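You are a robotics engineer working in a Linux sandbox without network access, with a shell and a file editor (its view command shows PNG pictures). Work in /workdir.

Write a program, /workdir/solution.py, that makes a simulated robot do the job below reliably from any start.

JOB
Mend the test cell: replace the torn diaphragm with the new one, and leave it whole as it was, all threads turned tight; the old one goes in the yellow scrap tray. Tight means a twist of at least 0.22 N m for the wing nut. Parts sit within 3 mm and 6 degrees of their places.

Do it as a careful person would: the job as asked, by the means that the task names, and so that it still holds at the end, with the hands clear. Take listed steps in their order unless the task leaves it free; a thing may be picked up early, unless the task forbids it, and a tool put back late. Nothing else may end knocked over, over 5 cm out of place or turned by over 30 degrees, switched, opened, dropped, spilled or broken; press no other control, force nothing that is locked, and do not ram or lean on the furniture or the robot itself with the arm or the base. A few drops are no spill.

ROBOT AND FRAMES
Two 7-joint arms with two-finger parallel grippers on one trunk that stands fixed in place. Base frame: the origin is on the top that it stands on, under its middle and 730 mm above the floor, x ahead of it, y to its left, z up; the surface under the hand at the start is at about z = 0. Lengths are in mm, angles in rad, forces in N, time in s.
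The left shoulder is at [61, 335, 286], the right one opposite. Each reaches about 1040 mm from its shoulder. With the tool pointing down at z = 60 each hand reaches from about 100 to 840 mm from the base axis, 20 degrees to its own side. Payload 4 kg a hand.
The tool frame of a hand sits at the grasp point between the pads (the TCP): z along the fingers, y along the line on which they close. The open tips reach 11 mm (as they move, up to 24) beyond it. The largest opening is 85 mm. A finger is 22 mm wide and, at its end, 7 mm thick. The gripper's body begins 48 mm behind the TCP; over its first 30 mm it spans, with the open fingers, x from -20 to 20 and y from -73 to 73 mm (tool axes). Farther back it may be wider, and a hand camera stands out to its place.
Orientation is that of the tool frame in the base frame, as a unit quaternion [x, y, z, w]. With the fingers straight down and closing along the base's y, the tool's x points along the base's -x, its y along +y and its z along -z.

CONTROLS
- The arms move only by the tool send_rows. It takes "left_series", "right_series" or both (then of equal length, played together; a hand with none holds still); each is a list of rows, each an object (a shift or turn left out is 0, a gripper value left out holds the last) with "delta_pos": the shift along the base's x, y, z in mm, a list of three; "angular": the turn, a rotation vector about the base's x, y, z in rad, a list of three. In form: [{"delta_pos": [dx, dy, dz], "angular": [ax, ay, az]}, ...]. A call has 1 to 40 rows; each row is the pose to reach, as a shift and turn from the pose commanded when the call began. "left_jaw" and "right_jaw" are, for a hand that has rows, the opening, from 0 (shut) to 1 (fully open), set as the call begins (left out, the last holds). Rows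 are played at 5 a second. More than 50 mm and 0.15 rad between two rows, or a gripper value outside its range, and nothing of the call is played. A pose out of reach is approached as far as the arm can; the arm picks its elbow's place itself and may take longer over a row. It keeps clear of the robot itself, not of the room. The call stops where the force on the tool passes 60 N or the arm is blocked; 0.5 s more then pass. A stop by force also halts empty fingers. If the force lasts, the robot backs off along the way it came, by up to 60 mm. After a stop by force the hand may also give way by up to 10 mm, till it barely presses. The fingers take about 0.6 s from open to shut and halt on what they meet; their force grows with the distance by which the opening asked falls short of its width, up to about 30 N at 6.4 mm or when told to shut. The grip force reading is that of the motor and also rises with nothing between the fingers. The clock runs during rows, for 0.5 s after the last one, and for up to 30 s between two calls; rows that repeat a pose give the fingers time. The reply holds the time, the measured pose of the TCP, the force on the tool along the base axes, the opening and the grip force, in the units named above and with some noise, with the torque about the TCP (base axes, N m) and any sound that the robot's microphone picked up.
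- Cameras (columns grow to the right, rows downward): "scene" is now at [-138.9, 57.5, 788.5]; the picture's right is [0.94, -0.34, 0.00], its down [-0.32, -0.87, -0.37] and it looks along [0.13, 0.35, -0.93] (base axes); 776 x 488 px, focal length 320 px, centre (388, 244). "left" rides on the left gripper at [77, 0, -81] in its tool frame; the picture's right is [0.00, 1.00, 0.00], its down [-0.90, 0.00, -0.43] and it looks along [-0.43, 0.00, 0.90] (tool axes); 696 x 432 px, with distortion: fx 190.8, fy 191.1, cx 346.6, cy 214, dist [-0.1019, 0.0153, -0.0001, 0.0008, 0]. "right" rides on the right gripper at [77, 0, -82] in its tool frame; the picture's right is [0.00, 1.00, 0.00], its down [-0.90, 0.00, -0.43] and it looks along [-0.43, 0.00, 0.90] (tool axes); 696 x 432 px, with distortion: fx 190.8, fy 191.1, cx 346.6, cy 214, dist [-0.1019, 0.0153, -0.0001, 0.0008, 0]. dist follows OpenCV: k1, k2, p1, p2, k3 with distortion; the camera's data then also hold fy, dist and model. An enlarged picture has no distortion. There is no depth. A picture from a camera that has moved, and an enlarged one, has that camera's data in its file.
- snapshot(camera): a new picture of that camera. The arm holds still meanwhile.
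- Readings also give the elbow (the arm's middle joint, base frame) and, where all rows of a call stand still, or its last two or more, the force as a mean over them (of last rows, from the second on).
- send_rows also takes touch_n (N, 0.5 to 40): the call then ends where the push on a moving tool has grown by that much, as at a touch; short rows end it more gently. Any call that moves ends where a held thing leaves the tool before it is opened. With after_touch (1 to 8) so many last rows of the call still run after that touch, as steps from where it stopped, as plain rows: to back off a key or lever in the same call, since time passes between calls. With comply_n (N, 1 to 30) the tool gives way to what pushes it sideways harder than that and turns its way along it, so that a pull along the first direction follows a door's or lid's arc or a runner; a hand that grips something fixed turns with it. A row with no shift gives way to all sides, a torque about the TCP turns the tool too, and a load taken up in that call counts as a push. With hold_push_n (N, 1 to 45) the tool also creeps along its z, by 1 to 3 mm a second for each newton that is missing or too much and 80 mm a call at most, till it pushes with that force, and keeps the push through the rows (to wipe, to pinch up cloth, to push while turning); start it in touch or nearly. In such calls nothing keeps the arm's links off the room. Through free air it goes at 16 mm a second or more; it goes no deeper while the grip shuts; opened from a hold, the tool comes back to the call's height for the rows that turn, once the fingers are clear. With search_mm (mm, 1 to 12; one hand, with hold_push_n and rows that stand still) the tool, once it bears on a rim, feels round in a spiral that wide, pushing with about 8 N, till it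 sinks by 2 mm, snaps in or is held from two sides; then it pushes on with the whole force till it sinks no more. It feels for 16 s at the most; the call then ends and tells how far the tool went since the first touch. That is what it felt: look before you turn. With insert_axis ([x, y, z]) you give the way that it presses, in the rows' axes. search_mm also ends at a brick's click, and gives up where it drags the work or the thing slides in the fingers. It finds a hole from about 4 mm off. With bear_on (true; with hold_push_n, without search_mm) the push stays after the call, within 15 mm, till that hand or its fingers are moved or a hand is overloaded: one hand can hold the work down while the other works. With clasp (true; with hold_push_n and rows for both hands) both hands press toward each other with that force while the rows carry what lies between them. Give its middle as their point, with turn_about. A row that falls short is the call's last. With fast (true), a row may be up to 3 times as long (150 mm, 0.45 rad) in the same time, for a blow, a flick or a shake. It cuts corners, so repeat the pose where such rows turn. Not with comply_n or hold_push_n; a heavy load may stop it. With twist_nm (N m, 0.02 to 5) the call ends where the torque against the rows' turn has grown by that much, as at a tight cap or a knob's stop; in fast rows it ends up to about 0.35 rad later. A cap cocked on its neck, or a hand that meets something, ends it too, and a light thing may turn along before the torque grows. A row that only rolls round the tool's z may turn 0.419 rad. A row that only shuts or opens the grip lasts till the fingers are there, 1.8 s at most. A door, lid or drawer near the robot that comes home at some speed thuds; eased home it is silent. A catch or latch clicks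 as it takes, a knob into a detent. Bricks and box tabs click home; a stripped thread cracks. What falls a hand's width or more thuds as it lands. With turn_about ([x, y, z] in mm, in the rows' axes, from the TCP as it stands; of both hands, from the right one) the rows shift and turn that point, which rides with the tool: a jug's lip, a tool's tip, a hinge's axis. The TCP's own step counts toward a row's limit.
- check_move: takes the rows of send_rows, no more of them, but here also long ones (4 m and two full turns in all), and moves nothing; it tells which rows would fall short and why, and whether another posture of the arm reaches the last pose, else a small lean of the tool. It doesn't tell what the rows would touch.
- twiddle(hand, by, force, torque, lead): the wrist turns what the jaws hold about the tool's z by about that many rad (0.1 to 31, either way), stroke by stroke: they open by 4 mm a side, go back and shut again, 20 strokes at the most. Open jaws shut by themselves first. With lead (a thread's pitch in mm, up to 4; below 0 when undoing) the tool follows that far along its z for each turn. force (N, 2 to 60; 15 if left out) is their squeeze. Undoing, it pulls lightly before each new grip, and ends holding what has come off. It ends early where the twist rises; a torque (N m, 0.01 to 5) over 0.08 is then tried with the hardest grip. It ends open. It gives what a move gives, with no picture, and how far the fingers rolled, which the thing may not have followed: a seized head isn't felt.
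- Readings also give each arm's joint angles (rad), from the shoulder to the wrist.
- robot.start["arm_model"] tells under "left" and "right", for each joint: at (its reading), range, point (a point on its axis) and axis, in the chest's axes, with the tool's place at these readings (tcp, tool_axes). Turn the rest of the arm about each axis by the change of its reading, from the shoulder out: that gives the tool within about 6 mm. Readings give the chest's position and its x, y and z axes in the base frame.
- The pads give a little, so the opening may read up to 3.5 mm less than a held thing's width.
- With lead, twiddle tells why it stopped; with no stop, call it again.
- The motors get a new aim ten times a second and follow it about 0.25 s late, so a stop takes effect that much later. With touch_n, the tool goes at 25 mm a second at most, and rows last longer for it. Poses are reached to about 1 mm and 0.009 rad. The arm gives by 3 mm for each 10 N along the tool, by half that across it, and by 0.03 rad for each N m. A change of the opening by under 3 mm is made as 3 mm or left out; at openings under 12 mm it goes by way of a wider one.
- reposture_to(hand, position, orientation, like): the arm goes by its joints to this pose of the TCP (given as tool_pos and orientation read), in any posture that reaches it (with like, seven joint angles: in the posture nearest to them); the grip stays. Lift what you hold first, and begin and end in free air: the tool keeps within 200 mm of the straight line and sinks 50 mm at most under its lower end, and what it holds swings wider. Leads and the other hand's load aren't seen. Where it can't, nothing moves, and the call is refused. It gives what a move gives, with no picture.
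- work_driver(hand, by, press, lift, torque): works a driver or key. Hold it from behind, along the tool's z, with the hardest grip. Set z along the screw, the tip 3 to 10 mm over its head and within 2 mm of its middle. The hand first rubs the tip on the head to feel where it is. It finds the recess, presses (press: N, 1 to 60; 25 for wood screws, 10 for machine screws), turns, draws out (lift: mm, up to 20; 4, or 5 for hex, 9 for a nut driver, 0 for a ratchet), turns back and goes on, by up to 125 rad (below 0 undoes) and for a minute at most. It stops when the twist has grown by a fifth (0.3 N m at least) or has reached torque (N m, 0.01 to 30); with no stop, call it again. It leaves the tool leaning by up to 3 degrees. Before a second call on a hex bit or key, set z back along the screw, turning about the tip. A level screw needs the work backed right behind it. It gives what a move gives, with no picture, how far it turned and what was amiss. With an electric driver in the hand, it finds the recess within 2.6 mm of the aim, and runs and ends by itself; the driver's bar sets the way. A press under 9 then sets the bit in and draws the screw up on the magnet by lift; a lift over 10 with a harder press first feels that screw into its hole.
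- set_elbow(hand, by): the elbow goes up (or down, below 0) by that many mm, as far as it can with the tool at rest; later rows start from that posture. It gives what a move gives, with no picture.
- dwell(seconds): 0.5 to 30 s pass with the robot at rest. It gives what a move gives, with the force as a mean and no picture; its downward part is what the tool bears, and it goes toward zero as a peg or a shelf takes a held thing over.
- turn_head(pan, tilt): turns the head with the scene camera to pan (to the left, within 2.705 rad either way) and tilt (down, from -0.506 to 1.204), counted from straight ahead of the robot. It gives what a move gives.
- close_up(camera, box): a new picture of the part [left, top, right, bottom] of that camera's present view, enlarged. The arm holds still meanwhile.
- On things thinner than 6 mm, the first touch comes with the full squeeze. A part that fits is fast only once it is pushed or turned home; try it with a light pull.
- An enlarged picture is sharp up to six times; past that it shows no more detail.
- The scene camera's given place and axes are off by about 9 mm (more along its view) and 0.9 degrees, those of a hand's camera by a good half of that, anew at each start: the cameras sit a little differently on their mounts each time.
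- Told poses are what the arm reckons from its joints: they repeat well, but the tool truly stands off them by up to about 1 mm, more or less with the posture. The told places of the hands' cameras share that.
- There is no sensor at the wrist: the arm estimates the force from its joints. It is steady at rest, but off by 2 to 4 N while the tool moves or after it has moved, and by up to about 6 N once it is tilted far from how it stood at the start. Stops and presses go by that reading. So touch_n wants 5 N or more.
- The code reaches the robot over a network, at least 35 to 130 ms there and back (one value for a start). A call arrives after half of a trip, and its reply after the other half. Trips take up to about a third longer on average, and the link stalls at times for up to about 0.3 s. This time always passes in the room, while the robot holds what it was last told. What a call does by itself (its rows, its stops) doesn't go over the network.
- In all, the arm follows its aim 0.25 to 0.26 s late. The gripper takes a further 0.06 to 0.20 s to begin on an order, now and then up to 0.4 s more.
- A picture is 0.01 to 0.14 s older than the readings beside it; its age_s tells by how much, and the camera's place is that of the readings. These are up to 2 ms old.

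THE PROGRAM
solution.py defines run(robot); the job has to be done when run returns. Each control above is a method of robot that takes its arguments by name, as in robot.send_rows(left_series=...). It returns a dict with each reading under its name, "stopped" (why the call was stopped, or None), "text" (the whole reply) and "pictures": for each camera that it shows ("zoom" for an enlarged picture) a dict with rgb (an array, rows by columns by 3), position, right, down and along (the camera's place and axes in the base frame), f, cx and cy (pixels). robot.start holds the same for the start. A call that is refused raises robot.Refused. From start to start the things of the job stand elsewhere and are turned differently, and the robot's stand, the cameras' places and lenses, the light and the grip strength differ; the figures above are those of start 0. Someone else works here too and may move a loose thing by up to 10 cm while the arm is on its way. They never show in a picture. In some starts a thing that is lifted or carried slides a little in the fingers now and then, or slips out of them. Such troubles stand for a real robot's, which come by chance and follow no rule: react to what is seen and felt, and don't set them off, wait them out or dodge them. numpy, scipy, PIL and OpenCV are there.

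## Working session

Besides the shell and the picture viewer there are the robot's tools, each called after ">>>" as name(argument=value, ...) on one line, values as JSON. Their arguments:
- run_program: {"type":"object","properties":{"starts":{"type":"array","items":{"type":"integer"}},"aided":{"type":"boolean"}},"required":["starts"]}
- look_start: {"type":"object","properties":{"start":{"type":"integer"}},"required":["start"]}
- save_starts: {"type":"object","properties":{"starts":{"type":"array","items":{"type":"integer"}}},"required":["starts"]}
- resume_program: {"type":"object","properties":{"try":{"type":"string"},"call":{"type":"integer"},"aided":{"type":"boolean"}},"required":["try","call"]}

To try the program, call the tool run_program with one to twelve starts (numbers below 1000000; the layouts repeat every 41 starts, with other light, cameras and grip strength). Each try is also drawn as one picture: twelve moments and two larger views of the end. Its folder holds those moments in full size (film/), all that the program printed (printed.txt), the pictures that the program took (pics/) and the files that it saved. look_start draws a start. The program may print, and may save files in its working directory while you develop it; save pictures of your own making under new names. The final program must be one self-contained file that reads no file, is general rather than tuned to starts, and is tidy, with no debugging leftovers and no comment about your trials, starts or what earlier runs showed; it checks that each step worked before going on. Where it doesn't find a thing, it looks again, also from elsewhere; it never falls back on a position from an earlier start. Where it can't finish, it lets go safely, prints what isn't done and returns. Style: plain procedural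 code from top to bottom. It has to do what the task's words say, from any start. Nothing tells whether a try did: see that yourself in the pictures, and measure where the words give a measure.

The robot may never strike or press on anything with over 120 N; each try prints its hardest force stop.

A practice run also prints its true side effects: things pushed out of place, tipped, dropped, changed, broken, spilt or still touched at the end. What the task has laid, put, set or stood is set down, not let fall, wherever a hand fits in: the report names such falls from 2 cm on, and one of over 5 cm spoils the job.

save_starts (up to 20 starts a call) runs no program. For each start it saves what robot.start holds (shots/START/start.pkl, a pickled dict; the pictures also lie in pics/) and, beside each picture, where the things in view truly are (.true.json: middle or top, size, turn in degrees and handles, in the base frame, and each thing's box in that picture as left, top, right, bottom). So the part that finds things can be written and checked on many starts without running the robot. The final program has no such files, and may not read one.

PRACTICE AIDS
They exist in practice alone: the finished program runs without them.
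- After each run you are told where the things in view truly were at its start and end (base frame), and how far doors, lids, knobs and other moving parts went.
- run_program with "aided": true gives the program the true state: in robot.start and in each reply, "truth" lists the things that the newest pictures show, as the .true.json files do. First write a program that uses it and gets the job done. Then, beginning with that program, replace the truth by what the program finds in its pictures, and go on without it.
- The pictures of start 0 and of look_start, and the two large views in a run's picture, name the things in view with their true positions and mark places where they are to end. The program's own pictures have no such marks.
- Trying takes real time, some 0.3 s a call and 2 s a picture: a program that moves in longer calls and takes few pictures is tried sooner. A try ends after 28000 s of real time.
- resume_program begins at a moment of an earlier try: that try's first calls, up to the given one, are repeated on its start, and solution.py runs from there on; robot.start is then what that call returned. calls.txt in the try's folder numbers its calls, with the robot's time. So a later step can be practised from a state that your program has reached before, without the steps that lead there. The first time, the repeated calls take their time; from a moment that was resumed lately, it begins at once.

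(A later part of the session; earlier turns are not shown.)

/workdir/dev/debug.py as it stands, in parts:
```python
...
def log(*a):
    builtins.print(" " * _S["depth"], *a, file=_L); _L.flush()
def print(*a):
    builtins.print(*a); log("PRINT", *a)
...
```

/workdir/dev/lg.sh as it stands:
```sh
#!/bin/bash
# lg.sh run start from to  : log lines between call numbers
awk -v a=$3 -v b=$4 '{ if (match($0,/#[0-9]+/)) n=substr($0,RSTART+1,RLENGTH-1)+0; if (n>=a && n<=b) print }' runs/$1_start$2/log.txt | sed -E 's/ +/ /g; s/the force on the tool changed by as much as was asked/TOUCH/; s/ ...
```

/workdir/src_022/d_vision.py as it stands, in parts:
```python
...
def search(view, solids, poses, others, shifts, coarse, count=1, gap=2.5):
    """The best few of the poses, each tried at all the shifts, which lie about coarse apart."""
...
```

```bash
cd /workdir; dev/lg.sh 023 17 0 20 330; echo; dev/lg.sh 023 3 118 147 300 | cut -c1-300 | head -60
```

```text
 > survey [] #0
 > cell_seen_from_above [] #0
 #1 send3 t15 [462.9 505.7 400.6] az-180.0 F [0.7, -0.2, 0.3] Tz -0.09 o 85.1 e682 j3 0.69 j7 -2.54 
 #2 send12 t18 [236.1 798.4 399.7] az-134.1 F [0.0, 1.7, 0.2] Tz 0.09 o 85.1 e643 j3 0.90 j7 -2.43 
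 #4 send16 t22 [179.8 192. 353.9] az59.7 F [-0.9, -0.5, 0.3] Tz -0.05 o 85.1 e641 j3 0.32 j7 -0.19 
 #5 send2 t23 [154.8 214.6 353.9] az45.0 F [1.3, 0.7, -0.6] Tz 0.0 o 85.1 e629 j3 0.36 j7 -0.49 
 #6 send1 t23 [156. 213. 350.5] az45.2 F [1.3, 0.7, -1.0] Tz 0.04 o 85.1 e630 j3 0.36 j7 -0.48 
 #7 TRUTH wing nut [107.0, 178.0, 75.0] yaw -135.0 tilt 0
 #7 TRUTH hose plug [440.0, 740.0, 8.0] yaw 122.0 tilt 90
 < cell_seen_from_above [] #8 True q [0.55] checks 1 cpu 1.9
 > measure_cell [] #8
 #9 send3 t27 [156.7 229. 276.3] az45.2 F [-1.1, 0.1, 0.9] Tz -0.05 o 85.1 e616 j3 0.38 j7 -0.46 
 #10 send1 t27 [156.8 228.9 276.7] az45.2 F [-1.1, 0.2, 1.0] Tz -0.05 o 85.1 e616 j3 0.38 j7 -0.46 
 #11 CHK 2 [157.6 235.5 240. ] az105 lean0 right hand would fall short: row 1, 2 (row 1: the arm would meet the other arm; short by 18.0 mm and 0.489 rad; another posture of the arm reaches the last pose)
 #12 CHK 1 [200.08 277.87 240. ] az45 lean0 right hand would fall short: row 1 (row 1: the arm would meet the other arm; short by 73.0 mm and 0.0 rad; another posture of the arm reaches the last pose)
 #13 CHK 1 [115.12 193.13 240. ] az45 lean0 right hand would fall short: row 1 (row 1: the arm would meet the other arm; short by 65.0 mm and 0.0 rad; another posture of the arm reaches the last pose)
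 #14 CHK 1 [143.44 221.38 150. ] az45 lean0 right hand would fall short: row 1 (row 1: the arm would meet the other arm; short by 126.0 mm and 0.0 rad; another posture of the arm reaches the last pose)
 #15 CHK 2 [157.6 235.5 150. ] az-25 lean0 right hand would fall short: row 1, 2 (row 1: the arm would meet the other arm; short by 62.0 mm and 0.593 rad; another posture of the arm reaches the last pose)
 #16 CHK 4 [157.6 235.5 150. ] az-90 lean0 right hand would fall short: row 1, 2, 3, 4 (row 1: the arm would meet the other arm; short by 30.0 mm and 0.559 rad; another posture of the arm reaches the last pose)
 #17 CHK 4 [157.6 235.5 240. ] az-90 lean0 right hand would fall short: row 1, 2, 3, 4 (row 1: the arm would meet the other arm; short by 8.0 mm and 0.506 rad; another posture of the arm reaches the last pose)
 PRINT Stopped: the hand can't view the cell from enough sides. Not done: find the things; open the cell; put the torn diaphragm in the tray; fit the new diaphragm; put the cell together; tighten the wing nuts.
 > clear_away [] #17
 #18 send3 t29 [156.8 228.9 276.6] az45.2 F [-1.1, 0.2, 1.0] Tz -0.06 o 85.1 e616 j3 0.38 j7 -0.46 
 < clear_away [] #18 False cpu 0.0

 #118 send10 t220 [108.4 108.3 119.4] az63.9 F [2.1, 0.3, -0.4] Tz -0.02 o 8.1 e629 j3 -0.59 j7 -0.74 
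 #119 send1 t221 [108.1 108.2 145.3] az64.0 F [1.3, 0.0, -1.0] Tz 0.03 o 8.1 e639 j3 -0.62 j7 -0.71 
 < unscrew ['first wing nut'] #119 False checks 1 cpu 1.0
 > carry ['first wing nut', 'parking'] #119
 > bring ['first wing nut', 'parking'] #119
 #121 send4 t224 [-33.9 211.8 145.6] az60.0 F [1.4, 0.5, 1.4] Tz 0.09 o 8.1 e586 j3 -0.56 j7 -1.00 
 #122 send1 t224 [-34. 212. 141.9] az60.0 F [2.3, 0.9, 2.1] Tz 0.22 o 8.1 e585 j3 -0.56 j7 -1.00 
 > lower_onto [] #122
 #123 TRUTH square bung [-315.0, -67.0, 9.0] yaw -136.0 tilt 0
 < measure_sag [] #123 False first wing nut in hand [ 0.29 0. 37.76] err [1.04 0.22 0.14] yaw 60.0 true 60.0 tilt 0/0.2 cpu 0.1
 #124 send2 t226 [-35.1 212.2 57.7] az60.0 F [1.4, 0.3, 0.5] Tz 0.06 o 8.1 e550 j3 -0.50 j7 -1.05 
 #125 send2 t227 [-36.2 211.8 51. ] az59.8 F [3.3, 1.3, -0.2] Tz 0.09 o 8.1 e548 j3 -0.49 j7 -1.06 {'touch_n': 12} 
 #126 send2 t228 [-34.6 212.1 43.7] az60.0 F [1.2, 0.4, 1.5] Tz 0.07 o 8.1 e543 j3 -0.48 j7 -1.05 {'touch_n': 12} 
 #127 send8 t230 [-34.7 212.1 37.8] az59.9 F [0.6, 0.8, 1.4] Tz 0.25 o 8.1 e539 j3 -0.50 j7 -1.07 {'touch_n': 6} STOP 8 : TOUCH; the commanded pose now lies on the row's line, as far along as the tool got
 < lower_onto [] #127 True off goal [0.09 0.01 0.04] cpu 0.1
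 < bring ['first wing nut', 'parking'] #127 [-34.6 212.11 0. ] checks 1 cpu 0.4
 > release ['first wing nut'] #127
 #128 send3 t232 [-34.7 212.1 37.8] az59.9 F [0.5, 1.0, 1.0] Tz 0.24 o 35.9 e539 j3 -0.50 j7 -1.07 
 #129 send3 t234 [-33.5 212.1 141.4] az60.0 F [1.9, 0.6, -1.3] Tz 0.11 o 35.9 e585 j3 -0.55 j7 -1.00 
 #130 TRUTH wing nut [-35.0, 212.0, 14.0] yaw 60.0 tilt 0
 < locate ['first wing nut'] #130 True q [0.47, 0.45, 0.39] at [-34.33 212.1 -0. ] err [ 0.67 0.1 -0. ] yaw 62.6 true 60.0 tilt 0/0.0 cpu 0.4
 < release ['first wing nut'] #130 True cpu 0.4
 < carry ['first wing nut', 'parking'] #130 False checks 1 cpu 0.8
 > unscrew ['second wing nut'] #130
 > reach_nut ['second wing nut'] #130
 #131 CHK 14 [204.47 203.52 150. ] az55 lean0 right hand would fall short: row 1, 2, 3, 4, 5, 6, 7, 8, 9, 10, 11, 12, 13, 14 (row 1: the arm would meet the other arm; short by 238.0 mm and 0.087 rad; another posture of the arm reaches the last pose)
 #132 CHK 14 [204.47 203.52 150. ] az45 lean0 right hand would fall short: row 1, 2, 3, 4, 5, 6, 7, 8, 9, 10, 11, 12, 13, 14 (row 1: the arm would meet the other arm; short by 238.0 mm and 0.262 rad; another posture of the arm reaches the last pose)
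 #133 CHK 14 [204.47 203.52 150. ] az65 lean0 right hand would fall short: row 1, 2, 3, 4, 5, 6, 7, 8, 9, 10, 11, 12, 13, 14 (row 1: the arm would meet the other arm; short by 238.0 mm and 0.087 rad; another posture of the arm reaches the last pose)
 #134 CHK 14 [204.47 203.52 150. ] az35 lean0 right hand would fall short: row 1, 2, 3, 4, 5, 6, 7, 8, 9, 10, 11, 12, 13, 14 (row 1: the arm would meet the other arm; short by 238.0 mm and 0.436 rad; another posture of the arm reaches the last pose)
 #135 CHK 14 [204.47 203.52 150. ] az75 lean0 right hand would fall short: row 1, 2, 3, 4, 5, 6, 7, 8, 9, 10, 11, 12, 13, 14 (row 1: the arm would meet the other arm; short by 238.0 mm and 0.262 rad; another posture of the arm reaches the last pose)
 #136 CHK 14 [204.47 203.52 150. ] az25 lean0 right hand would fall short: row 1, 2, 3, 4, 5, 6, 7, 8, 9, 10, 11, 12, 13, 14 (row 1: the arm would meet the other arm; short by 238.0 mm and 0.611 rad; another posture of the arm reaches the last pose)
 #137 CHK 14 [204.47 203.52 150. ] az85 lean0 right hand would fall short: row 1, 2, 3, 4, 5, 6, 7, 8, 9, 10, 11, 12, 13, 14 (row 1: the arm would meet the other arm; short by 238.0 mm and 0.436 rad; another posture of the arm reaches the last pose)
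 #138 CHK 15 [204.47 203.52 150. ] az15 lean0 right hand would fall short: row 1, 2, 3, 4, 5, 6, 7, 8, 9, 10, 11, 12, 13, 14, 15 (row 1: the arm would meet the other arm; short by 119.0 mm and 0.401 rad; another posture of the arm reaches the last pose)
 #139 CHK 14 [204.47 203.52 150. ] az95 lean0 right hand would fall short: row 1, 2, 3, 4, 5, 6, 7, 8, 9, 10, 11, 12, 13, 14 (row 1: the arm would meet the other arm; short by 238.0 mm and 0.611 rad; another posture of the arm reaches the last pose)
 #140 CHK 15 [204.47 203.52 150. ] az5 lean0 right hand would fall short: row 1, 2, 3, 4, 5, 6, 7, 8, 9, 10, 11, 12, 13, 14, 15 (row 1: the arm would meet the other arm; short by 119.0 mm and 0.489 rad; another posture of the arm reaches the last pose)
 #141 CHK 15 [204.47 203.52 150. ] az105 lean0 right hand would fall short: row 1, 2, 3, 4, 5, 6, 7, 8, 9, 10, 11, 12, 13, 14, 15 (row 1: the arm would meet the other arm; short by 119.0 mm and 0.384 rad; another posture of the arm reaches the last pose)
 #142 CHK 15 [204.47 203.52 150. ] az-5 lean0 right hand would fall short: row 1, 2, 3, 4, 5, 6, 7, 8, 9, 10, 11, 12, 13, 14, 15 (row 1: the arm would meet the other arm; short by 119.0 mm and 0.559 rad; another posture of the arm reaches the last pose)
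 #143 CHK 15 [204.47 203.52 150. ] az115 lean0 right hand would fall short: row 1, 2, 3, 4, 5, 6, 7, 8, 9, 10, 11, 12, 13, 14, 15 (row 1: the arm would meet the other arm; short by 119.0 mm and 0.489 rad; another posture of the arm reaches the last pose)
 #144 CHK 15 [204.47 203.52 150. ] az-15 lean0 right hand would fall short: row 1, 2, 3, 4, 5, 6, 7, 8, 9, 10, 11, 12, 13, 14, 15 (row 1: the arm would meet the other arm; short by 119.0 mm and 0.663 rad; another posture of the arm reaches the last pose)
 #145 CHK 16 [204.47 203.52 150. ] az-25 lean0 right hand would fall short: row 1, 2, 3, 4, 5, 6, 7, 8, 9, 10, 11, 12, 13, 14, 15, 16 (row 1: the arm would meet the other arm; short by 79.0 mm and 0.489 rad; another posture of the arm reaches the last pose)
 PRINT Stopped: the hand can't turn the second wing nut. Not done: open the cell; put the torn diaphragm in the tray; fit the new diaphragm; put the cell together; tighten the wing nuts.
 > clear_away [] #145
 #146 send3 t237 [-33.6 212. 141.5] az60.0 F [1.8, 0.6, -1.3] Tz 0.11 o 55.9 e585 j3 -0.55 j7 -1.00 
 #147 send2 t238 [-33.2 211.8 221. ] az59.9 F [3.0, 1.1, -0.5] Tz 0.16 o 55.6 e608 j3 -0.57 j7 -0.95 
 < clear_away [] #147 False cpu 0.0
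```

```bash
cd /workdir; grep -n "TRUTH leaflet\|PRINT\|MISSING" runs/023_start*/log.txt | cut -c1-420 | sed 's/array//g; s/runs.023_//'; grep -n "new diaphragm" runs/023_start14/log.txt | cut -c1-220 | head -40
```

```text
start0/log.txt:44: < allot_parking [] #60 False {'cover': (([-92., 134.]), 0), 'clamp ring': (([180., 123.]), 0), 'second wing nut': (([ 25., 187.]), 0), 'first wing nut': (([209., 180.]), 0), 'piston': (([-88., 236.]), 0), 'spring': (([-124.,  194.]), 0), 'spring cap': (([329., 229.]), 0)} MISSING [] checks 22 cpu 3.9
start0/log.txt:229:     #219 TRUTH leaflet [261.0, -21.0, 133.0] yaw -130.0 tilt 0
start0/log.txt:873: PRINT The test cell is mended and the torn diaphragm lies in the tray.
start1/log.txt:32: < allot_parking [] #52 False {'cover': (([219., 346.]), 0), 'clamp ring': (([322., 194.]), 0), 'second wing nut': (([230., 131.]), 0), 'first wing nut': (([ 89., 187.]), 0), 'piston': (([159.,  88.]), 0), 'spring': (([113., 148.]), 0), 'spring cap': (([ 32., 180.]), 0)} MISSING [] checks 14 cpu 3.6
start1/log.txt:809: PRINT The test cell is mended and the torn diaphragm lies in the tray.
start10/log.txt:36: < allot_parking [] #56 False {'cover': (([ -7., 163.]), 0), 'clamp ring': (([336., 222.]), 0), 'second wing nut': (([148., 120.]), 0), 'first wing nut': (([265., 244.]), 0), 'piston': (([237., 102.]), 0), 'spring': (([216., 350.]), 0), 'spring cap': (([379., 279.]), 0)} MISSING [] checks 18 cpu 3.4
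start10/log.txt:813: PRINT The test cell is mended and the torn diaphragm lies in the tray.
start13/log.txt:33: < allot_parking [] #53 False {'cover': (([190., 347.]), 0), 'clamp ring': (([327., 194.]), 0), 'second wing nut': (([207., 110.]), 0), 'first wing nut': (([136., 110.]), 0), 'piston': (([356., 251.]), 0), 'spring': (([ 83., 192.]), 0), 'spring cap': (([157.,  68.]), 0)} MISSING [] checks 15 cpu 3.8
start13/log.txt:824: PRINT The test cell is mended and the torn diaphragm lies in the tray.
start14/log.txt:32: < allot_parking [] #52 False {'cover': (([212., 340.]), 0), 'clamp ring': (([329., 195.]), 0), 'second wing nut': (([230., 131.]), 0), 'first wing nut': (([124., 124.]), 0), 'piston': (([163.,  85.]), 0), 'spring': (([357., 251.]), 0), 'spring cap': (([ 88., 187.]), 0)} MISSING [] checks 14 cpu 3.7
start14/log.txt:631: PRINT Stopped: the new diaphragm could not be set in place. Not done: fit the new diaphragm; put the cell together; tighten the wing nuts.
start17/log.txt:21: PRINT Stopped: the hand can't view the cell from enough sides. Not done: find the things; open the cell; put the torn diaphragm in the tray; fit the new diaphragm; put the cell together; tighten the wing nuts.
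start3/log.txt:32: < allot_parking [] #52 False {'cover': (([ 29., 170.]), 0), 'clamp ring': (([206., 311.]), 0), 'second wing nut': (([139.,  39.]), 0), 'first wing nut': (([-35., 212.]), 0), 'piston': (([-81., 166.]), 0), 'spring': (([238., 102.]), 0), 'spring cap': (([128., 226.]), 0)} MISSING [] checks 14 cpu 3.8
start3/log.txt:147: PRINT Stopped: the hand can't turn the second wing nut. Not done: open the cell; put the torn diaphragm in the tray; fit the new diaphragm; put the cell together; tighten the wing nuts.
start35/log.txt:40: < allot_parking [] #57 False {'cover': (([354., 240.]), 0), 'clamp ring': (([123., 117.]), 0), 'second wing nut': (([184., 156.]), 0), 'first wing nut': (([279., 258.]), 0), 'piston': (([272., 145.]), 0), 'spring': (([240.,  99.]), 0), 'spring cap': (([322., 152.]), 0)} MISSING [] checks 22 cpu 5.6
start35/log.txt:961: PRINT The test cell is mended and the torn diaphragm lies in the tray.
start36/log.txt:38: < allot_parking [] #58 False {'cover': (([ 42., 156.]), 0), 'clamp ring': (([342., 266.]), 0), 'second wing nut': (([172., 145.]), 0), 'first wing nut': (([-61., 152.]), 0), 'piston': (([-22., 120.]), 0), 'spring': (([282., 163.]), 0), 'spring cap': (([342., 209.]), 0)} MISSING [] checks 20 cpu 5.4
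start36/log.txt:170: PRINT Stopped: the hand can't turn the second wing nut. Not done: open the cell; put the torn diaphragm in the tray; fit the new diaphragm; put the cell together; tighten the wing nuts.
start5/log.txt:32: < allot_parking [] #52 False {'cover': (([213., 340.]), 0), 'clamp ring': (([330., 195.]), 0), 'second wing nut': (([216., 117.]), 0), 'first wing nut': (([124., 124.]), 0), 'piston': (([163.,  85.]), 0), 'spring': (([ 89., 160.]), 0), 'spring cap': (([358., 251.]), 0)} MISSING [] checks 14 cpu 4.3
start5/log.txt:873: PRINT The test cell is mended and the torn diaphragm lies in the tray.
start6/log.txt:37: < allot_parking [] #55 False {'cover': (([213., 340.]), 0), 'clamp ring': (([258., 124.]), 0), 'second wing nut': (([ 78., 184.]), 0), 'first wing nut': (([163.,  71.]), 0), 'piston': (([287., 181.]), 0), 'spring': (([-32., 209.]), 0), 'spring cap': (([-67., 153.]), 0)} MISSING [] checks 17 cpu 3.1
start6/log.txt:941: PRINT The test cell is mended and the torn diaphragm lies in the tray.
start7/log.txt:32: < allot_parking [] #52 False {'cover': (([ 219., -560.]), 0), 'clamp ring': (([ 370., -379.]), 0), 'second wing nut': (([ 279., -528.]), 0), 'first wing nut': (([ 441., -393.]), 0), 'piston': (([ 441., -584.]), 0), 'spring': (([ 480., -531.]), 0), 'spring cap': (([ 399., -634.]), 0)} MISSING [] checks 14 cpu 4.0
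start7/log.txt:807: PRINT The test cell is mended and the torn diaphragm lies in the tray.
23: < survey [] #38 False {'cell': (array([226.16, 226.42,   0.  ]), 45.1), 'tray': (array([393.16, 350.42,   0.  ]), 45.0), 'new diaphragm': (array([ 41.16, 131.42,   0.  ]), 90.0)}[-2.23  1.15  3.43] checks 8 cpu 25.2
410: > carry ['new diaphragm', 'seat'] #337
411:  > pick ['new diaphragm', 'seat'] #337
415:   < plan_taking ['new diaphragm'] #342 (array([ 41.16, 131.42,  31.  ,   1.05,   0.  ]), array([226.16, 226.42,  67.  ,   0.79,   0.  ]))  checks 2 cpu 0.0
418:   < locate ['new diaphragm'] #345 True q [0.51, 0.2, 0.22] at [ 40.5  132.25  -0.  ] err [-0.5   0.25 -0.5 ] yaw 90.0 true 50.0 tilt 0/0.0 checks 0 cpu 0.2
423:   < note_grip ['new diaphragm'] #350 False in hand [ 0.56 -0.   31.2 ] n413 checks 0 cpu 0.1
425:  < pick ['new diaphragm', 'seat'] #351 True  checks 2 cpu 0.4
426:  > bring ['new diaphragm', 'seat'] #351
429:    < measure_sag [] #354 False new diaphragm in hand [ 0.56 -0.   31.45] err [-0.09 -0.48 -0.85] yaw 74.7 true 35.0 tilt 0/0.2 checks 0 cpu 0.1
435:  < bring ['new diaphragm', 'seat'] #358 [226.16 226.42  36.  ]  checks 1 cpu 0.1
436:  > release ['new diaphragm'] #358
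439:      #361 TRUTH new diaphragm [227.0, 226.0, 46.0] yaw 35.0 tilt 0
440:   < locate ['new diaphragm'] #361 False q [0.24, 0.09, 0.08] at [226.42 226.04  36.  ] err [-0.58  0.04 -0.5 ] yaw 74.5 true 35.0 tilt 0/0.0 checks 0 cpu 0.2
441:  < release ['new diaphragm'] #361 False  checks 0 cpu 0.2
442:  > pick ['new diaphragm', 'seat'] #361
443:   < plan_taking ['new diaphragm'] #363 (array([226.42, 226.04,  67.  ,   0.79,   0.  ]), array([226.16, 226.42,  67.  ,   0.79,   0.  ]))  checks 2 cpu 0.0
445:   < locate ['new diaphragm'] #365 False q [0.22, 0.09, 0.08] at [226.42 226.04  36.  ] err [-0.58  0.04 -0.5 ] yaw 74.5 true 35.0 tilt 0/0.0 checks 0 cpu 0.2
448:   < strays ['new diaphragm'] #369 True [] checks 0 cpu 0.2
449:   < locate ['new diaphragm'] #370 True q [0.32, 0.08, 0.09] at [226.69 226.84  36.  ] err [-0.31  0.84 -0.5 ] yaw 74.5 true 35.0 tilt 0/0.0 checks 0 cpu 0.2
450:   < plan_taking ['new diaphragm'] #372 (array([226.69, 226.84,  67.  ,   0.79,   0.  ]), array([226.16, 226.42,  67.  ,   0.79,   0.  ]))  checks 2 cpu 0.0
452:   < locate ['new diaphragm'] #374 True q [0.26, 0.12, 0.12] at [226.5 226.4  36. ] err [-0.5  0.4 -0.5] yaw 74.5 true 35.0 tilt 0/0.0 checks 0 cpu 0.2
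457:   < note_grip ['new diaphragm'] #379 False in hand [-0.57  0.   31.7 ] n60 checks 0 cpu 0.1
459:  < pick ['new diaphragm', 'seat'] #380 True  checks 5 cpu 0.9
460:  > bring ['new diaphragm', 'seat'] #380
463:    < measure_sag [] #383 False new diaphragm in hand [-0.57  0.   31.95] err [-0.54 -0.5  -0.35] yaw 75.0 true 36.0 tilt 0/0.4 checks 0 cpu 0.1
469:  < bring ['new diaphragm', 'seat'] #387 [226.16 226.42  36.  ]  checks 1 cpu 0.1
470:  > release ['new diaphragm'] #387
473:   < locate ['new diaphragm'] #390 False q [0.23, 0.07, 0.09] at [225.37 227.02  36.  ] err [-0.63  0.02 -0.5 ] yaw 75.0 true 36.0 tilt 0/0.0 checks 0 cpu 0.2
474:  < release ['new diaphragm'] #390 False  checks 0 cpu 0.2
475:  > pick ['new diaphragm', 'seat'] #390
476:   < plan_taking ['new diaphragm'] #392 (array([225.37, 227.02,  67.  ,   0.79,   0.  ]), array([226.16, 226.42,  67.  ,   0.79,   0.  ]))  checks 2 cpu 0.0
478:   < locate ['new diaphragm'] #394 False q [0.24, 0.09, 0.08] at [225.37 227.02  36.  ] err [-0.63  0.02 -0.5 ] yaw 75.0 true 36.0 tilt 0/0.0 checks 0 cpu 0.2
481:   < strays ['new diaphragm'] #398 True [] checks 0 cpu 0.1
482:   < locate ['new diaphragm'] #399 True q [0.31, 0.08, 0.04] at [225.41 227.68  36.  ] err [-0.59  0.68 -0.5 ] yaw 75.0 true 36.0 tilt 0/0.0 checks 0 cpu 0.2
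483:   < plan_taking ['new diaphragm'] #401 (array([225.41, 227.68,  67.  ,   0.79,   0.  ]), array([226.16, 226.42,  67.  ,   0.79,   0.  ]))  checks 2 cpu 0.0
485:   < locate ['new diaphragm'] #403 True q [0.26, 0.08, 0.08] at [225.45 226.49  36.  ] err [-0.55 -0.51 -0.5 ] yaw 75.0 true 36.0 tilt 0/0.0 checks 0 cpu 0.2
490:   < note_grip ['new diaphragm'] #408 False in hand [-0.35 -0.   31.9 ] n60 checks 0 cpu 0.1
492:  < pick ['new diaphragm', 'seat'] #409 True  checks 5 cpu 0.9
493:  > bring ['new diaphragm', 'seat'] #409
496:    < measure_sag [] #412 False new diaphragm in hand [-0.35 -0.   31.9 ] err [-1.01 -0.12 -0.4 ] yaw 75.7 true 37.0 tilt 0/0.3 checks 0 cpu 0.0
```

```bash
cd /workdir; dev/lg.sh 023 0 185 222 260 | grep -v "TRUTH [^l]"; echo; dev/lg.sh 023 36 140 156 280 | head -22;  cat > dev/q.py <<'E'
import re,glob,sys,collections
import numpy as np
D=collections.defaultdict(list)
for f in sorted(glob.glob('/workdir/runs/%s_start*/log.txt'%sys.argv[1])):
    s=f.split('start')[1].split('/')[0]
    for l in open(f):
        m=re.search(r"< locate \['(.*?)'\] #(\d+) (\w+) q \[(.*?)\] at \[(.*?)\] (err \[(.*?)\])?",l)
        if m and m.group(4):
            q=sorted([float(x) for x in m.group(4).split(',')])[::-1]; at=np.fromstring(m.group(5),sep=' ')
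            e=np.hypot(*np.fromstring(m.group(7),sep=' ')[:2]) if m.group(7) else -1
            D[m.group(1).replace('first ','').replace('second ',''),'cell' if at[2]>20 else 'bench'].append((q[0],q[1] if len(q)>1 else 0,round(float(e),1),s+'#'+m.group(2)))
for k in sorted(D):
    v=sorted(D[k]); print(k,len(v),'med',v[len(v)//2][0],'max2nd',max(x[1] for x in v),'maxerr',max((x[2],x[3]) for x in v),v[:4])
E
python3 dev/q.py 023
```

```text
 #185 send2 t330 [133. 202.9 103.4] az-88.2 F [0.2, 0.3, -1.0] Tz 0.12 o 8.1 e560 j3 0.81 j7 -2.48 
 #186 send20 t335 [132.9 203.9 104.2] az92.4 F [2.2, 2.8, -2.3] Tz 0.0 o 8.1 e595 j3 -0.18 j7 0.06 
 #187 send4 t336 [132.9 203.9 104.2] az92.4 F [2.5, 4.6, -7.4] Tz 0.0 o 8.1 e595 j3 -0.19 j7 0.06 
 #188 send1 t337 [132.9 203.9 104.2] az92.4 F [2.0, 2.1, -1.5] Tz 0.0 o 8.1 e595 j3 -0.19 j7 0.06 
 < comes_off [] #188 False cpu 0.0
 #189 send2 t338 [132.4 203.5 102.5] az92.4 F [-0.7, 0.4, -0.6] Tz 0.03 o 48.4 e593 j3 -0.19 j7 0.06 
 #190 send20 t343 [132.6 203.2 102.2] az-87.5 F [-0.5, 0.2, 0.0] Tz 0.2 o 48.4 e562 j3 0.78 j7 -2.48 
 #191 send2 t344 [132.9 203.3 102.7] az-87.5 F [1.0, 0.5, -0.1] Tz 0.12 o 8.1 e562 j3 0.78 j7 -2.48 
 #192 send20 t349 [132.7 203.3 103.1] az91.9 F [0.5, 2.1, -1.3] Tz 0.07 o 8.1 e595 j3 -0.15 j7 0.07 
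 #193 send4 t352 [132.7 203.4 103.1] az91.9 F [-0.6, 5.8, -13.1] Tz 0.07 o 8.1 e554 j3 -0.79 j7 -0.34 
 #194 send1 t353 [132.6 203.4 103.1] az91.9 F [-0.6, 2.2, -2.0] Tz 0.06 o 8.1 e554 j3 -0.79 j7 -0.34 
 < comes_off [] #194 False cpu 0.0
 #195 send2 t354 [132.7 203.5 103.2] az91.9 F [-0.3, 2.6, -2.1] Tz 0.09 o 48.0 e554 j3 -0.79 j7 -0.34 
 #196 send20 t359 [131.8 203.1 103.2] az-88.1 F [-1.2, -0.3, -1.8] Tz 0.34 o 48.0 e594 j3 0.27 j7 -2.80 
 #197 send2 t360 [133. 203.2 103.4] az-88.1 F [0.7, 0.4, -1.8] Tz 0.21 o 8.1 e594 j3 0.27 j7 -2.80 
 #198 send20 t365 [132.9 203.8 103.7] az92.4 F [0.7, 2.9, -0.5] Tz 0.04 o 8.1 e576 j3 -0.56 j7 -0.18 
 #199 send4 t369 [132.7 203.9 103.7] az92.6 F [0.2, 0.4, 0.5] Tz 0.1 o 8.1 e389 j3 -1.60 j7 -0.68 the right upper arm leant on something, up to 45 N hardest press of base, trunk or arm so far: 49 N stops so far: 1 STOP 1 : the arm was blocked (upper arm on som
 #200 send1 t369 [132.7 203.9 103.7] az92.6 F [-0.3, -1.7, 8.6] Tz 0.07 o 8.1 e390 j3 -1.59 j7 -0.68 hardest press of base, trunk or arm so far: 49 N stops so far: 1
 < comes_off [] #200 False cpu 0.0
 #201 send2 t371 [132.5 203.9 103.7] az92.6 F [-0.7, 0.3, -0.6] Tz 0.07 o 48.4 e390 j3 -1.59 j7 -0.68 hardest press of base, trunk or arm so far: 49 N stops so far: 1
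 #202 send20 t376 [132.7 203.7 98.7] az-87.6 F [-0.5, 0.3, -0.6] Tz 0.07 o 48.4 e593 j3 -0.09 j7 -3.01 hardest press of base, trunk or arm so far: 49 N stops so far: 1
 #203 send1 t376 [133.6 203.2 105.2] az-87.0 F [-1.0, 0.0, -1.5] Tz 0.07 o 48.4 e597 j3 -0.06 j7 -2.98 hardest press of base, trunk or arm so far: 49 N stops so far: 1
 #204 send2 t378 [133. 203.5 105.4] az-87.1 F [-1.9, 0.2, -1.4] Tz 0.22 o 8.1 e597 j3 -0.05 j7 -2.99 hardest press of base, trunk or arm so far: 49 N stops so far: 1
 #205 send20 t382 [132.9 203.4 105.9] az91.9 F [-0.1, -0.4, -1.8] Tz 0.17 o 8.1 e557 j3 -0.78 j7 -0.32 hardest press of base, trunk or arm so far: 49 N stops so far: 1
 #206 send4 t384 [132.9 203.4 106. ] az91.9 F [-0.1, 2.6, -10.8] Tz 0.18 o 8.1 e557 j3 -0.78 j7 -0.32 hardest press of base, trunk or arm so far: 49 N stops so far: 1
 #207 send1 t385 [132.9 203.4 105.9] az91.9 F [-0.1, -0.4, -2.1] Tz 0.18 o 8.1 e557 j3 -0.78 j7 -0.32 hardest press of base, trunk or arm so far: 49 N stops so far: 1
 < comes_off [] #207 False cpu 0.0
 #208 send2 t386 [132.7 203.6 104.9] az91.9 F [-0.4, 0.3, -1.5] Tz 0.27 o 47.7 e556 j3 -0.78 j7 -0.32 hardest press of base, trunk or arm so far: 49 N stops so far: 1
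 #209 send20 t391 [132.3 203.3 105.4] az-87.9 F [0.3, -0.1, -2.0] Tz 0.15 o 47.7 e595 j3 0.27 j7 -2.80 hardest press of base, trunk or arm so far: 49 N stops so far: 1
 #210 send2 t392 [132.8 203.2 105.6] az-87.9 F [0.3, -0.3, -2.1] Tz 0.14 o 8.1 e595 j3 0.27 j7 -2.79 hardest press of base, trunk or arm so far: 49 N stops so far: 1
 #211 send20 t397 [132.8 203.6 106.1] az91.9 F [0.2, -0.8, -1.3] Tz 0.14 o 8.1 e577 j3 -0.56 j7 -0.18 hardest press of base, trunk or arm so far: 49 N stops so far: 1
 #212 send4 t400 [132.8 203.7 106.2] az91.9 F [-0.4, 2.3, -12.2] Tz 0.1 o 8.1 e480 j3 -1.24 j7 -0.56 hardest press of base, trunk or arm so far: 49 N stops so far: 1
 #213 send1 t400 [132.8 203.6 106.2] az91.9 F [0.5, 2.3, -2.2] Tz 0.1 o 8.1 e481 j3 -1.24 j7 -0.56 hardest press of base, trunk or arm so far: 49 N stops so far: 1
 < comes_off [] #213 False cpu 0.0
 #214 send2 t402 [132.7 203.1 106.2] az91.9 F [0.3, -0.3, -1.6] Tz 0.13 o 48.4 e481 j3 -1.24 j7 -0.56 hardest press of base, trunk or arm so far: 49 N stops so far: 1
 #215 send20 t406 [132.7 203.4 106.1] az-87.9 F [-0.3, 0.1, -0.5] Tz 0.1 o 48.4 e598 j3 0.09 j7 -2.91 hardest press of base, trunk or arm so far: 49 N stops so far: 1
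 #216 send2 t408 [132.9 203.3 106. ] az-87.9 F [0.4, 0.5, -0.4] Tz 0.15 o 8.1 e598 j3 0.09 j7 -2.91 hardest press of base, trunk or arm so far: 49 N stops so far: 1
 #217 send20 t412 [133.1 203.2 106.2] az91.9 F [-1.4, 1.2, -1.8] Tz 0.07 o 8.1 e571 j3 -0.64 j7 -0.23 hardest press of base, trunk or arm so far: 49 N stops so far: 1
 #218 send4 t416 [140.2 206.4 121.3] az91.7 F [-0.7, 1.0, -1.6] Tz 0.0 o 8.1 e378 j3 -1.70 j7 -0.70 the right upper arm leant on something, up to 53 N hardest press of base, trunk or arm so far: 56 N stops so far: 2 STOP 1 : the arm was blocked (upper arm on s
 < comes_off [] #218 True cpu 0.0
 #219 TRUTH leaflet [261.0, -21.0, 133.0] yaw -130.0 tilt 0
 < note_grip ['second wing nut'] #219 False in hand [-0.11 0. 37.54] n175 cpu 0.1
 #220 send1 t417 [140.3 206.6 129.8] az91.6 F [-1.7, -0.7, -3.0] Tz 0.06 o 8.1 e381 j3 -1.71 j7 -0.68 hardest press of base, trunk or arm so far: 56 N stops so far: 2
 #221 send10 t420 [140. 206.9 129.6] az2.4 F [-1.0, -0.2, -1.4] Tz 0.2 o 8.1 e515 j3 -1.13 j7 -2.05 hardest press of base, trunk or arm so far: 56 N stops so far: 2
 #222 send1 t421 [140.5 205.7 154.9] az2.5 F [-0.2, -0.3, -1.1] Tz 0.23 o 8.1 e527 j3 -1.15 j7 -2.02 hardest press of base, trunk or arm so far: 56 N stops so far: 2
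 < unscrew ['second wing nut'] #222 False checks 12 cpu 1.3
 > carry ['second wing nut', 'parking'] #222
 > bring ['second wing nut', 'parking'] #222

 < note_grip ['first wing nut'] #140 False in hand [ 0.38 -0. 37.97] n152 cpu 0.1
 #141 send1 t234 [141.5 213.6 119.2] az81.4 F [1.5, 0.0, 0.4] Tz 0.06 o 8.0 e595 j3 -0.18 j7 -0.11 
 #142 send10 t237 [140.9 213.7 119.2] az-8.3 F [0.3, -0.5, -0.4] Tz 0.03 o 8.0 e594 j3 0.26 j7 -1.41 
 #143 send1 t238 [141.9 213.2 146.3] az-8.3 F [0.7, 0.5, 0.0] Tz -0.01 o 8.0 e604 j3 0.27 j7 -1.42 
 < unscrew ['first wing nut'] #143 False checks 14 cpu 1.2
 > carry ['first wing nut', 'parking'] #143
 > bring ['first wing nut', 'parking'] #143
 #145 send11 t241 [-61.5 152.4 146. ] az74.9 F [1.4, -0.5, 0.1] Tz 0.02 o 8.0 e633 j3 -0.13 j7 -0.59 
 #146 send1 t242 [-61. 151.4 142.4] az75.3 F [0.5, -0.4, 0.2] Tz -0.06 o 8.0 e631 j3 -0.11 j7 -0.56 
 > lower_onto [] #146
 < measure_sag [] #147 False first wing nut in hand [ 0.38 0. 37.97] err [-0.9 -0.35 0.43] yaw 75.3 true -105.0 tilt 0/0.4 cpu 0.1
 #148 send2 t243 [-60.8 151.9 58. ] az75.3 F [1.4, -0.6, -0.1] Tz 0.02 o 8.0 e598 j3 -0.09 j7 -0.58 
 #149 send2 t244 [-61.6 151.1 49.8] az74.9 F [1.4, -0.3, 0.2] Tz 0.0 o 8.0 e592 j3 -0.09 j7 -0.59 {'touch_n': 12} 
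 #150 send2 t245 [-60.6 152. 44.9] az75.2 F [1.2, -0.8, -0.4] Tz 0.06 o 8.0 e590 j3 -0.10 j7 -0.58 {'touch_n': 12} 
 #151 send9 t247 [-61. 152. 38.3] az75.2 F [1.2, -0.9, 0.1] Tz 0.1 o 8.0 e587 j3 -0.10 j7 -0.58 {'touch_n': 6} STOP 8 : TOUCH; the commanded pose now lies on the row's line, as far along as the tool got
 < lower_onto [] #151 True off goal [-0.33 0.42 0.33] cpu 0.1
 < bring ['first wing nut', 'parking'] #151 [-60.94 152.05 0. ] checks 1 cpu 0.6
 > release ['first wing nut'] #151
 #152 send3 t249 [-61. 152. 38.3] az75.2 F [1.3, -0.7, -0.2] Tz 0.1 o 35.8 e587 j3 -0.10 j7 -0.58 
 #153 send3 t250 [-61.2 151.9 142.6] az75.2 F [1.4, 0.5, -0.2] Tz -0.08 o 35.8 e631 j3 -0.12 j7 -0.58 
 #154 TRUTH wing nut [-60.0, 153.0, 14.0] yaw -105.0 tilt 0
 < locate ['first wing nut'] #154 True q [0.54, 0.46, 0.3] at [-60.98 152.81 -0. ] err [-0.98 -0.19 -0. ] yaw 76.4 true -105.0 tilt 0/0.0 cpu 0.5
('clamp ring', 'bench') 17 med 0.54 max2nd 0.35 maxerr (1.4, '5#311') [(0.43, 0.2, 0.5, '14#311'), (0.47, 0.19, 0.8, '1#310'), (0.5, 0.19, 1.3, '0#416'), (0.51, 0.2, 1.4, '0#359')]
('clamp ring', 'cell') 17 med 0.56 max2nd 0.34 maxerr (2.3, '13#384') [(0.5, 0.18, 0.7, '14#295'), (0.54, 0.2, 1.1, '0#432'), (0.54, 0.22, 0.5, '5#415'), (0.54, 0.3, 2.3, '13#384')]
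('cover', 'bench') 24 med 0.5 max2nd 0.71 maxerr (78.8, '5#493') [(0.1, 0.1, 78.8, '5#493'), (0.16, 0.16, 58.9, '5#503'), (0.28, 0.27, 58.9, '5#498'), (0.42, 0.35, 0.5, '10#464')]
('cover', 'cell') 17 med 0.41 max2nd 0.53 maxerr (2.1, '13#468') [(0.32, 0.29, 0.6, '14#213'), (0.37, 0.19, 0.0, '1#458'), (0.39, 0.38, 0.5, '1#212'), (0.4, 0.19, 1.9, '5#213')]
('new diaphragm', 'bench') 11 med 0.54 max2nd 0.3 maxerr (2.0, '5#363') [(0.49, 0.22, 0.6, '7#357'), (0.5, 0.25, 1.1, '5#379'), (0.51, 0.22, 0.6, '14#345'), (0.52, 0.24, 0.6, '1#339')]
('new diaphragm', 'cell') 36 med 0.26 max2nd 0.22 maxerr (1.6, '13#364') [(0.22, 0.09, 0.6, '14#365'), (0.22, 0.1, 0.5, '14#483'), (0.22, 0.1, 1.0, '14#512'), (0.23, 0.09, 0.6, '14#390')]
('piston', 'bench') 17 med 0.47 max2nd 0.27 maxerr (2.0, '13#294') [(0.39, 0.19, 0.5, '14#290'), (0.4, 0.17, 1.4, '5#290'), (0.41, 0.19, 0.3, '35#408'), (0.41, 0.19, 1.5, '5#420')]
('piston', 'cell') 17 med 0.45 max2nd 0.35 maxerr (2.1, '13#405') [(0.39, 0.28, 1.2, '5#436'), (0.41, 0.17, 0.2, '14#274'), (0.42, 0.22, 0.6, '5#274'), (0.44, 0.24, 0.2, '1#396')]
('spring', 'bench') 17 med 0.47 max2nd 0.55 maxerr (2.7, '13#410') [(0.4, 0.39, 1.1, '7#422'), (0.41, 0.39, 0.9, '1#269'), (0.42, 0.42, 0.8, '14#269'), (0.42, 0.42, 0.9, '7#285')]
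('spring', 'cell') 17 med 0.44 max2nd 0.53 maxerr (2.4, '13#426') [(0.4, 0.39, 0.0, '14#253'), (0.4, 0.39, 0.2, '1#416'), (0.4, 0.39, 0.5, '0#477'), (0.41, 0.39, 1.2, '5#253')]
('spring cap', 'bench') 17 med 0.64 max2nd 0.23 maxerr (2.0, '13#252') [(0.47, 0.19, 0.7, '5#461'), (0.51, 0.2, 0.8, '5#249'), (0.52, 0.16, 0.2, '14#249'), (0.58, 0.19, 0.6, '35#449')]
('spring cap', 'cell') 17 med 0.6 max2nd 0.35 maxerr (1.8, '13#235') [(0.52, 0.25, 0.1, '14#233'), (0.54, 0.28, 0.6, '1#437'), (0.57, 0.25, 0.7, '1#232'), (0.58, 0.24, 1.2, '0#498')]
('torn diaphragm', 'bench') 9 med 0.52 max2nd 0.31 maxerr (1.5, '7#351') [(0.43, 0.2, 0.9, '5#336'), (0.46, 0.19, 0.6, '14#336'), (0.48, 0.21, 0.8, '0#381'), (0.5, 0.2, 0.3, '1#333')]
('torn diaphragm', 'cell') 9 med 0.35 max2nd 0.27 maxerr (2.5, '13#320') [(0.29, 0.17, 0.8, '14#317'), (0.33, 0.12, 0.9, '5#317'), (0.34, 0.24, 0.9, '1#316'), (0.34, 0.27, 0.3, '35#343')]
('wing nut', 'bench') 36 med 0.46 max2nd 0.55 maxerr (1.7, '7#555') [(0.34, 0.3, 0.6, '14#206'), (0.35, 0.27, 0.8, '35#563'), (0.36, 0.3, 0.7, '5#528'), (0.36, 0.32, 0.8, '1#205')]
('wing nut', 'cell') 57 med 0.54 max2nd 0.65 maxerr (2.2, '13#653') [(0.36, 0.26, 0.1, '14#56'), (0.39, 0.34, 0.8, '1#132'), (0.39, 0.36, 1.0, '1#56'), (0.39, 0.36, 1.4, '13#651')]
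```

```bash
cd /workdir; grep -c "leant" runs/023_start*/log.txt | tr '\n' ' '; echo; for f in runs/023_start*/log.txt; do echo "$f: $(grep -o ' e[0-9][0-9][0-9] ' $f | tr -d 'e ' | sort -n | head -4 | tr '\n' ' ') repo $(grep -c ' repo0' $f) set $(grep -c ' set_0' $f) chk $(grep -c CHK $f) $(grep '< mid_stroke' $f | sed -E 's/.*#[0-9]+ //; s/cpu.*//' | tr '\n' ' ')"; done; python3 -c "
import pickle
s=pickle.load(open('shots/0/start.pkl','rb'))
m=s['arm_model']['right']
for k in m: print(k,m[k])"; grep -h -B1 "repo0" runs/023_start{0,35}/log.txt | cut -c1-170 | head -40
```

```text
runs/023_start0/log.txt:2 runs/023_start1/log.txt:0 runs/023_start10/log.txt:0 runs/023_start13/log.txt:0 runs/023_start14/log.txt:0 runs/023_start17/log.txt:0 runs/023_start3/log.txt:0 runs/023_start35/log.txt:0 runs/023_start36/log.txt:0 runs/023_start5/log.txt:0 runs/023_start6/log.txt:0 runs/023_start7/log.txt:0 
runs/023_start0/log.txt: 378 381 389 390  repo 3 set 0 chk 50 1.28  checks 1  0.04  checks 12  
runs/023_start1/log.txt: 415 417 429 431  repo 3 set 0 chk 0 0.99  checks 1  0.88  checks 1  
runs/023_start10/log.txt: 410 411 413 420  repo 3 set 0 chk 13 1.13  checks 1  0.81  checks 2  
runs/023_start13/log.txt: 423 423 424 424  repo 4 set 1 chk 3 1.0  checks 1  0.88  checks 1  
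runs/023_start14/log.txt: 423 423 423 423  repo 3 set 1 chk 0 0.99  checks 1  0.88  checks 1  
runs/023_start17/log.txt: 616 616 616 629  repo 0 set 0 chk 7 
runs/023_start3/log.txt: 539 539 543 548  repo 1 set 0 chk 15 1.11  checks 1  
runs/023_start35/log.txt: 410 412 424 430  repo 3 set 0 chk 22 -0.15  checks 14  0.95  checks 1  
runs/023_start36/log.txt: 510 546 546 549  repo 1 set 0 chk 34 -0.15  checks 14  
runs/023_start5/log.txt: 420 420 423 423  repo 4 set 1 chk 26 0.99  checks 1  0.88  checks 1  
runs/023_start6/log.txt: 430 430 432 432  repo 4 set 0 chk 13 1.11  checks 1  0.96  checks 1  
runs/023_start7/log.txt: 592 592 596 596  repo 5 set 0 chk 0 -0.77  checks 1  -0.9  checks 1  
at [0.87773, 0.43057, 0.01292, 1.26222, -0.00541, 1.44845, 2.27643]
range [[-3.05433, 3.05433], [-2.19911, 2.19911], [-3.05433, 3.05433], [0.03491, 2.53073], [-3.05433, 3.05433], [-2.04204, 2.04204], [-3.05433, 3.05433]]
point [[60.0, -330.0, -128.3], [64.1, -333.4, 0.0], [125.1, -270.0, 191.2], [176.4, -198.3, 382.4], [305.6, -36.6, 357.0], [373.7, 43.5, 344.1], [373.6, 43.7, 176.7]]
axis [[0.0, 0.0, 1.0], [-0.7693, 0.6388, 0.0], [-0.2666, -0.3211, -0.9088], [-0.7618, 0.6478, -0.0054], [-0.6435, -0.7558, 0.1215], [-0.7614, 0.6483, 0.0], [-0.0003, -0.0004, 1.0]]
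slides [False, False, False, False, False, False, False]
tcp [373.6, 43.8, 34.6]
tool_axes [[-1.0, -0.0003, -0.0003], [-0.0003, 1.0, 0.0004], [0.0003, 0.0004, -1.0]]
     #9 send3 t26 [ 81.8 154.9 240.3] az52.5 F [-0.7, -0.2, -0.1] Tz 0.11 o 85.2 e659 j3 0.28 j7 -0.49  
     #10 repo0 t29 [ 81.5 154.9 239.9] az52.3 F [-0.5, 0.2, -1.8] Tz -0.03 o 85.2 e645 j3 -0.65 j7 -0.90  
--
     #236 send11 t436 [ 84.6 154.  240.4] az52.0 F [-2.1, 0.5, -3.3] Tz 0.06 o 36.0 e547 j3 -1.46 j7 -1.34  hardest press of base, trunk or arm so far: 56 N stops so far:
     #237 repo0 t439 [ 84.8 154.4 239.8] az52.1 F [-0.6, 0.0, -2.3] Tz 0.24 o 36.0 e646 j3 -0.64 j7 -0.89  hardest press of base, trunk or arm so far: 56 N stops so far: 
--
     #590 send7 t885 [ 85.1 154.5 239.8] az52.1 F [-0.6, 0.2, -1.3] Tz 0.12 o 48.4 e661 j3 0.07 j7 -0.58  hardest press of base, trunk or arm so far: 56 N stops so far: 2
     #591 repo0 t887 [ 85.6 154.2 239.7] az52.3 F [-0.3, -0.6, -2.5] Tz 0.07 o 48.4 e642 j3 -0.69 j7 -0.92  hardest press of base, trunk or arm so far: 56 N stops so far:
--
     #9 send3 t28 [187.4 261.1 240. ] az42.9 F [-0.2, 1.7, 0.7] Tz 0.04 o 85.1 e583 j3 0.38 j7 -0.46  
     #10 repo0 t32 [187.7 260.7 240. ] az43.1 F [-3.6, -1.1, 0.5] Tz 0.15 o 85.1 e565 j3 -0.67 j7 -0.86  
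--
     #231 send10 t436 [191.3 261.4 239.5] az42.6 F [-0.2, -1.0, 1.4] Tz 0.01 o 35.9 e587 j3 0.12 j7 -0.56  
     #232 repo0 t439 [191.4 262.  238.5] az42.7 F [-2.6, 0.1, 0.9] Tz 0.07 o 35.9 e566 j3 -0.66 j7 -0.86  
--
     #558 send3 t893 [192.  262.  239.3] az42.5 F [-2.2, 1.6, 1.7] Tz -0.15 o 48.5 e586 j3 0.01 j7 -0.60  
     #559 repo0 t897 [192.2 262.3 239.4] az42.6 F [-1.3, 1.5, 0.3] Tz -0.06 o 48.5 e564 j3 -0.65 j7 -0.85  
```

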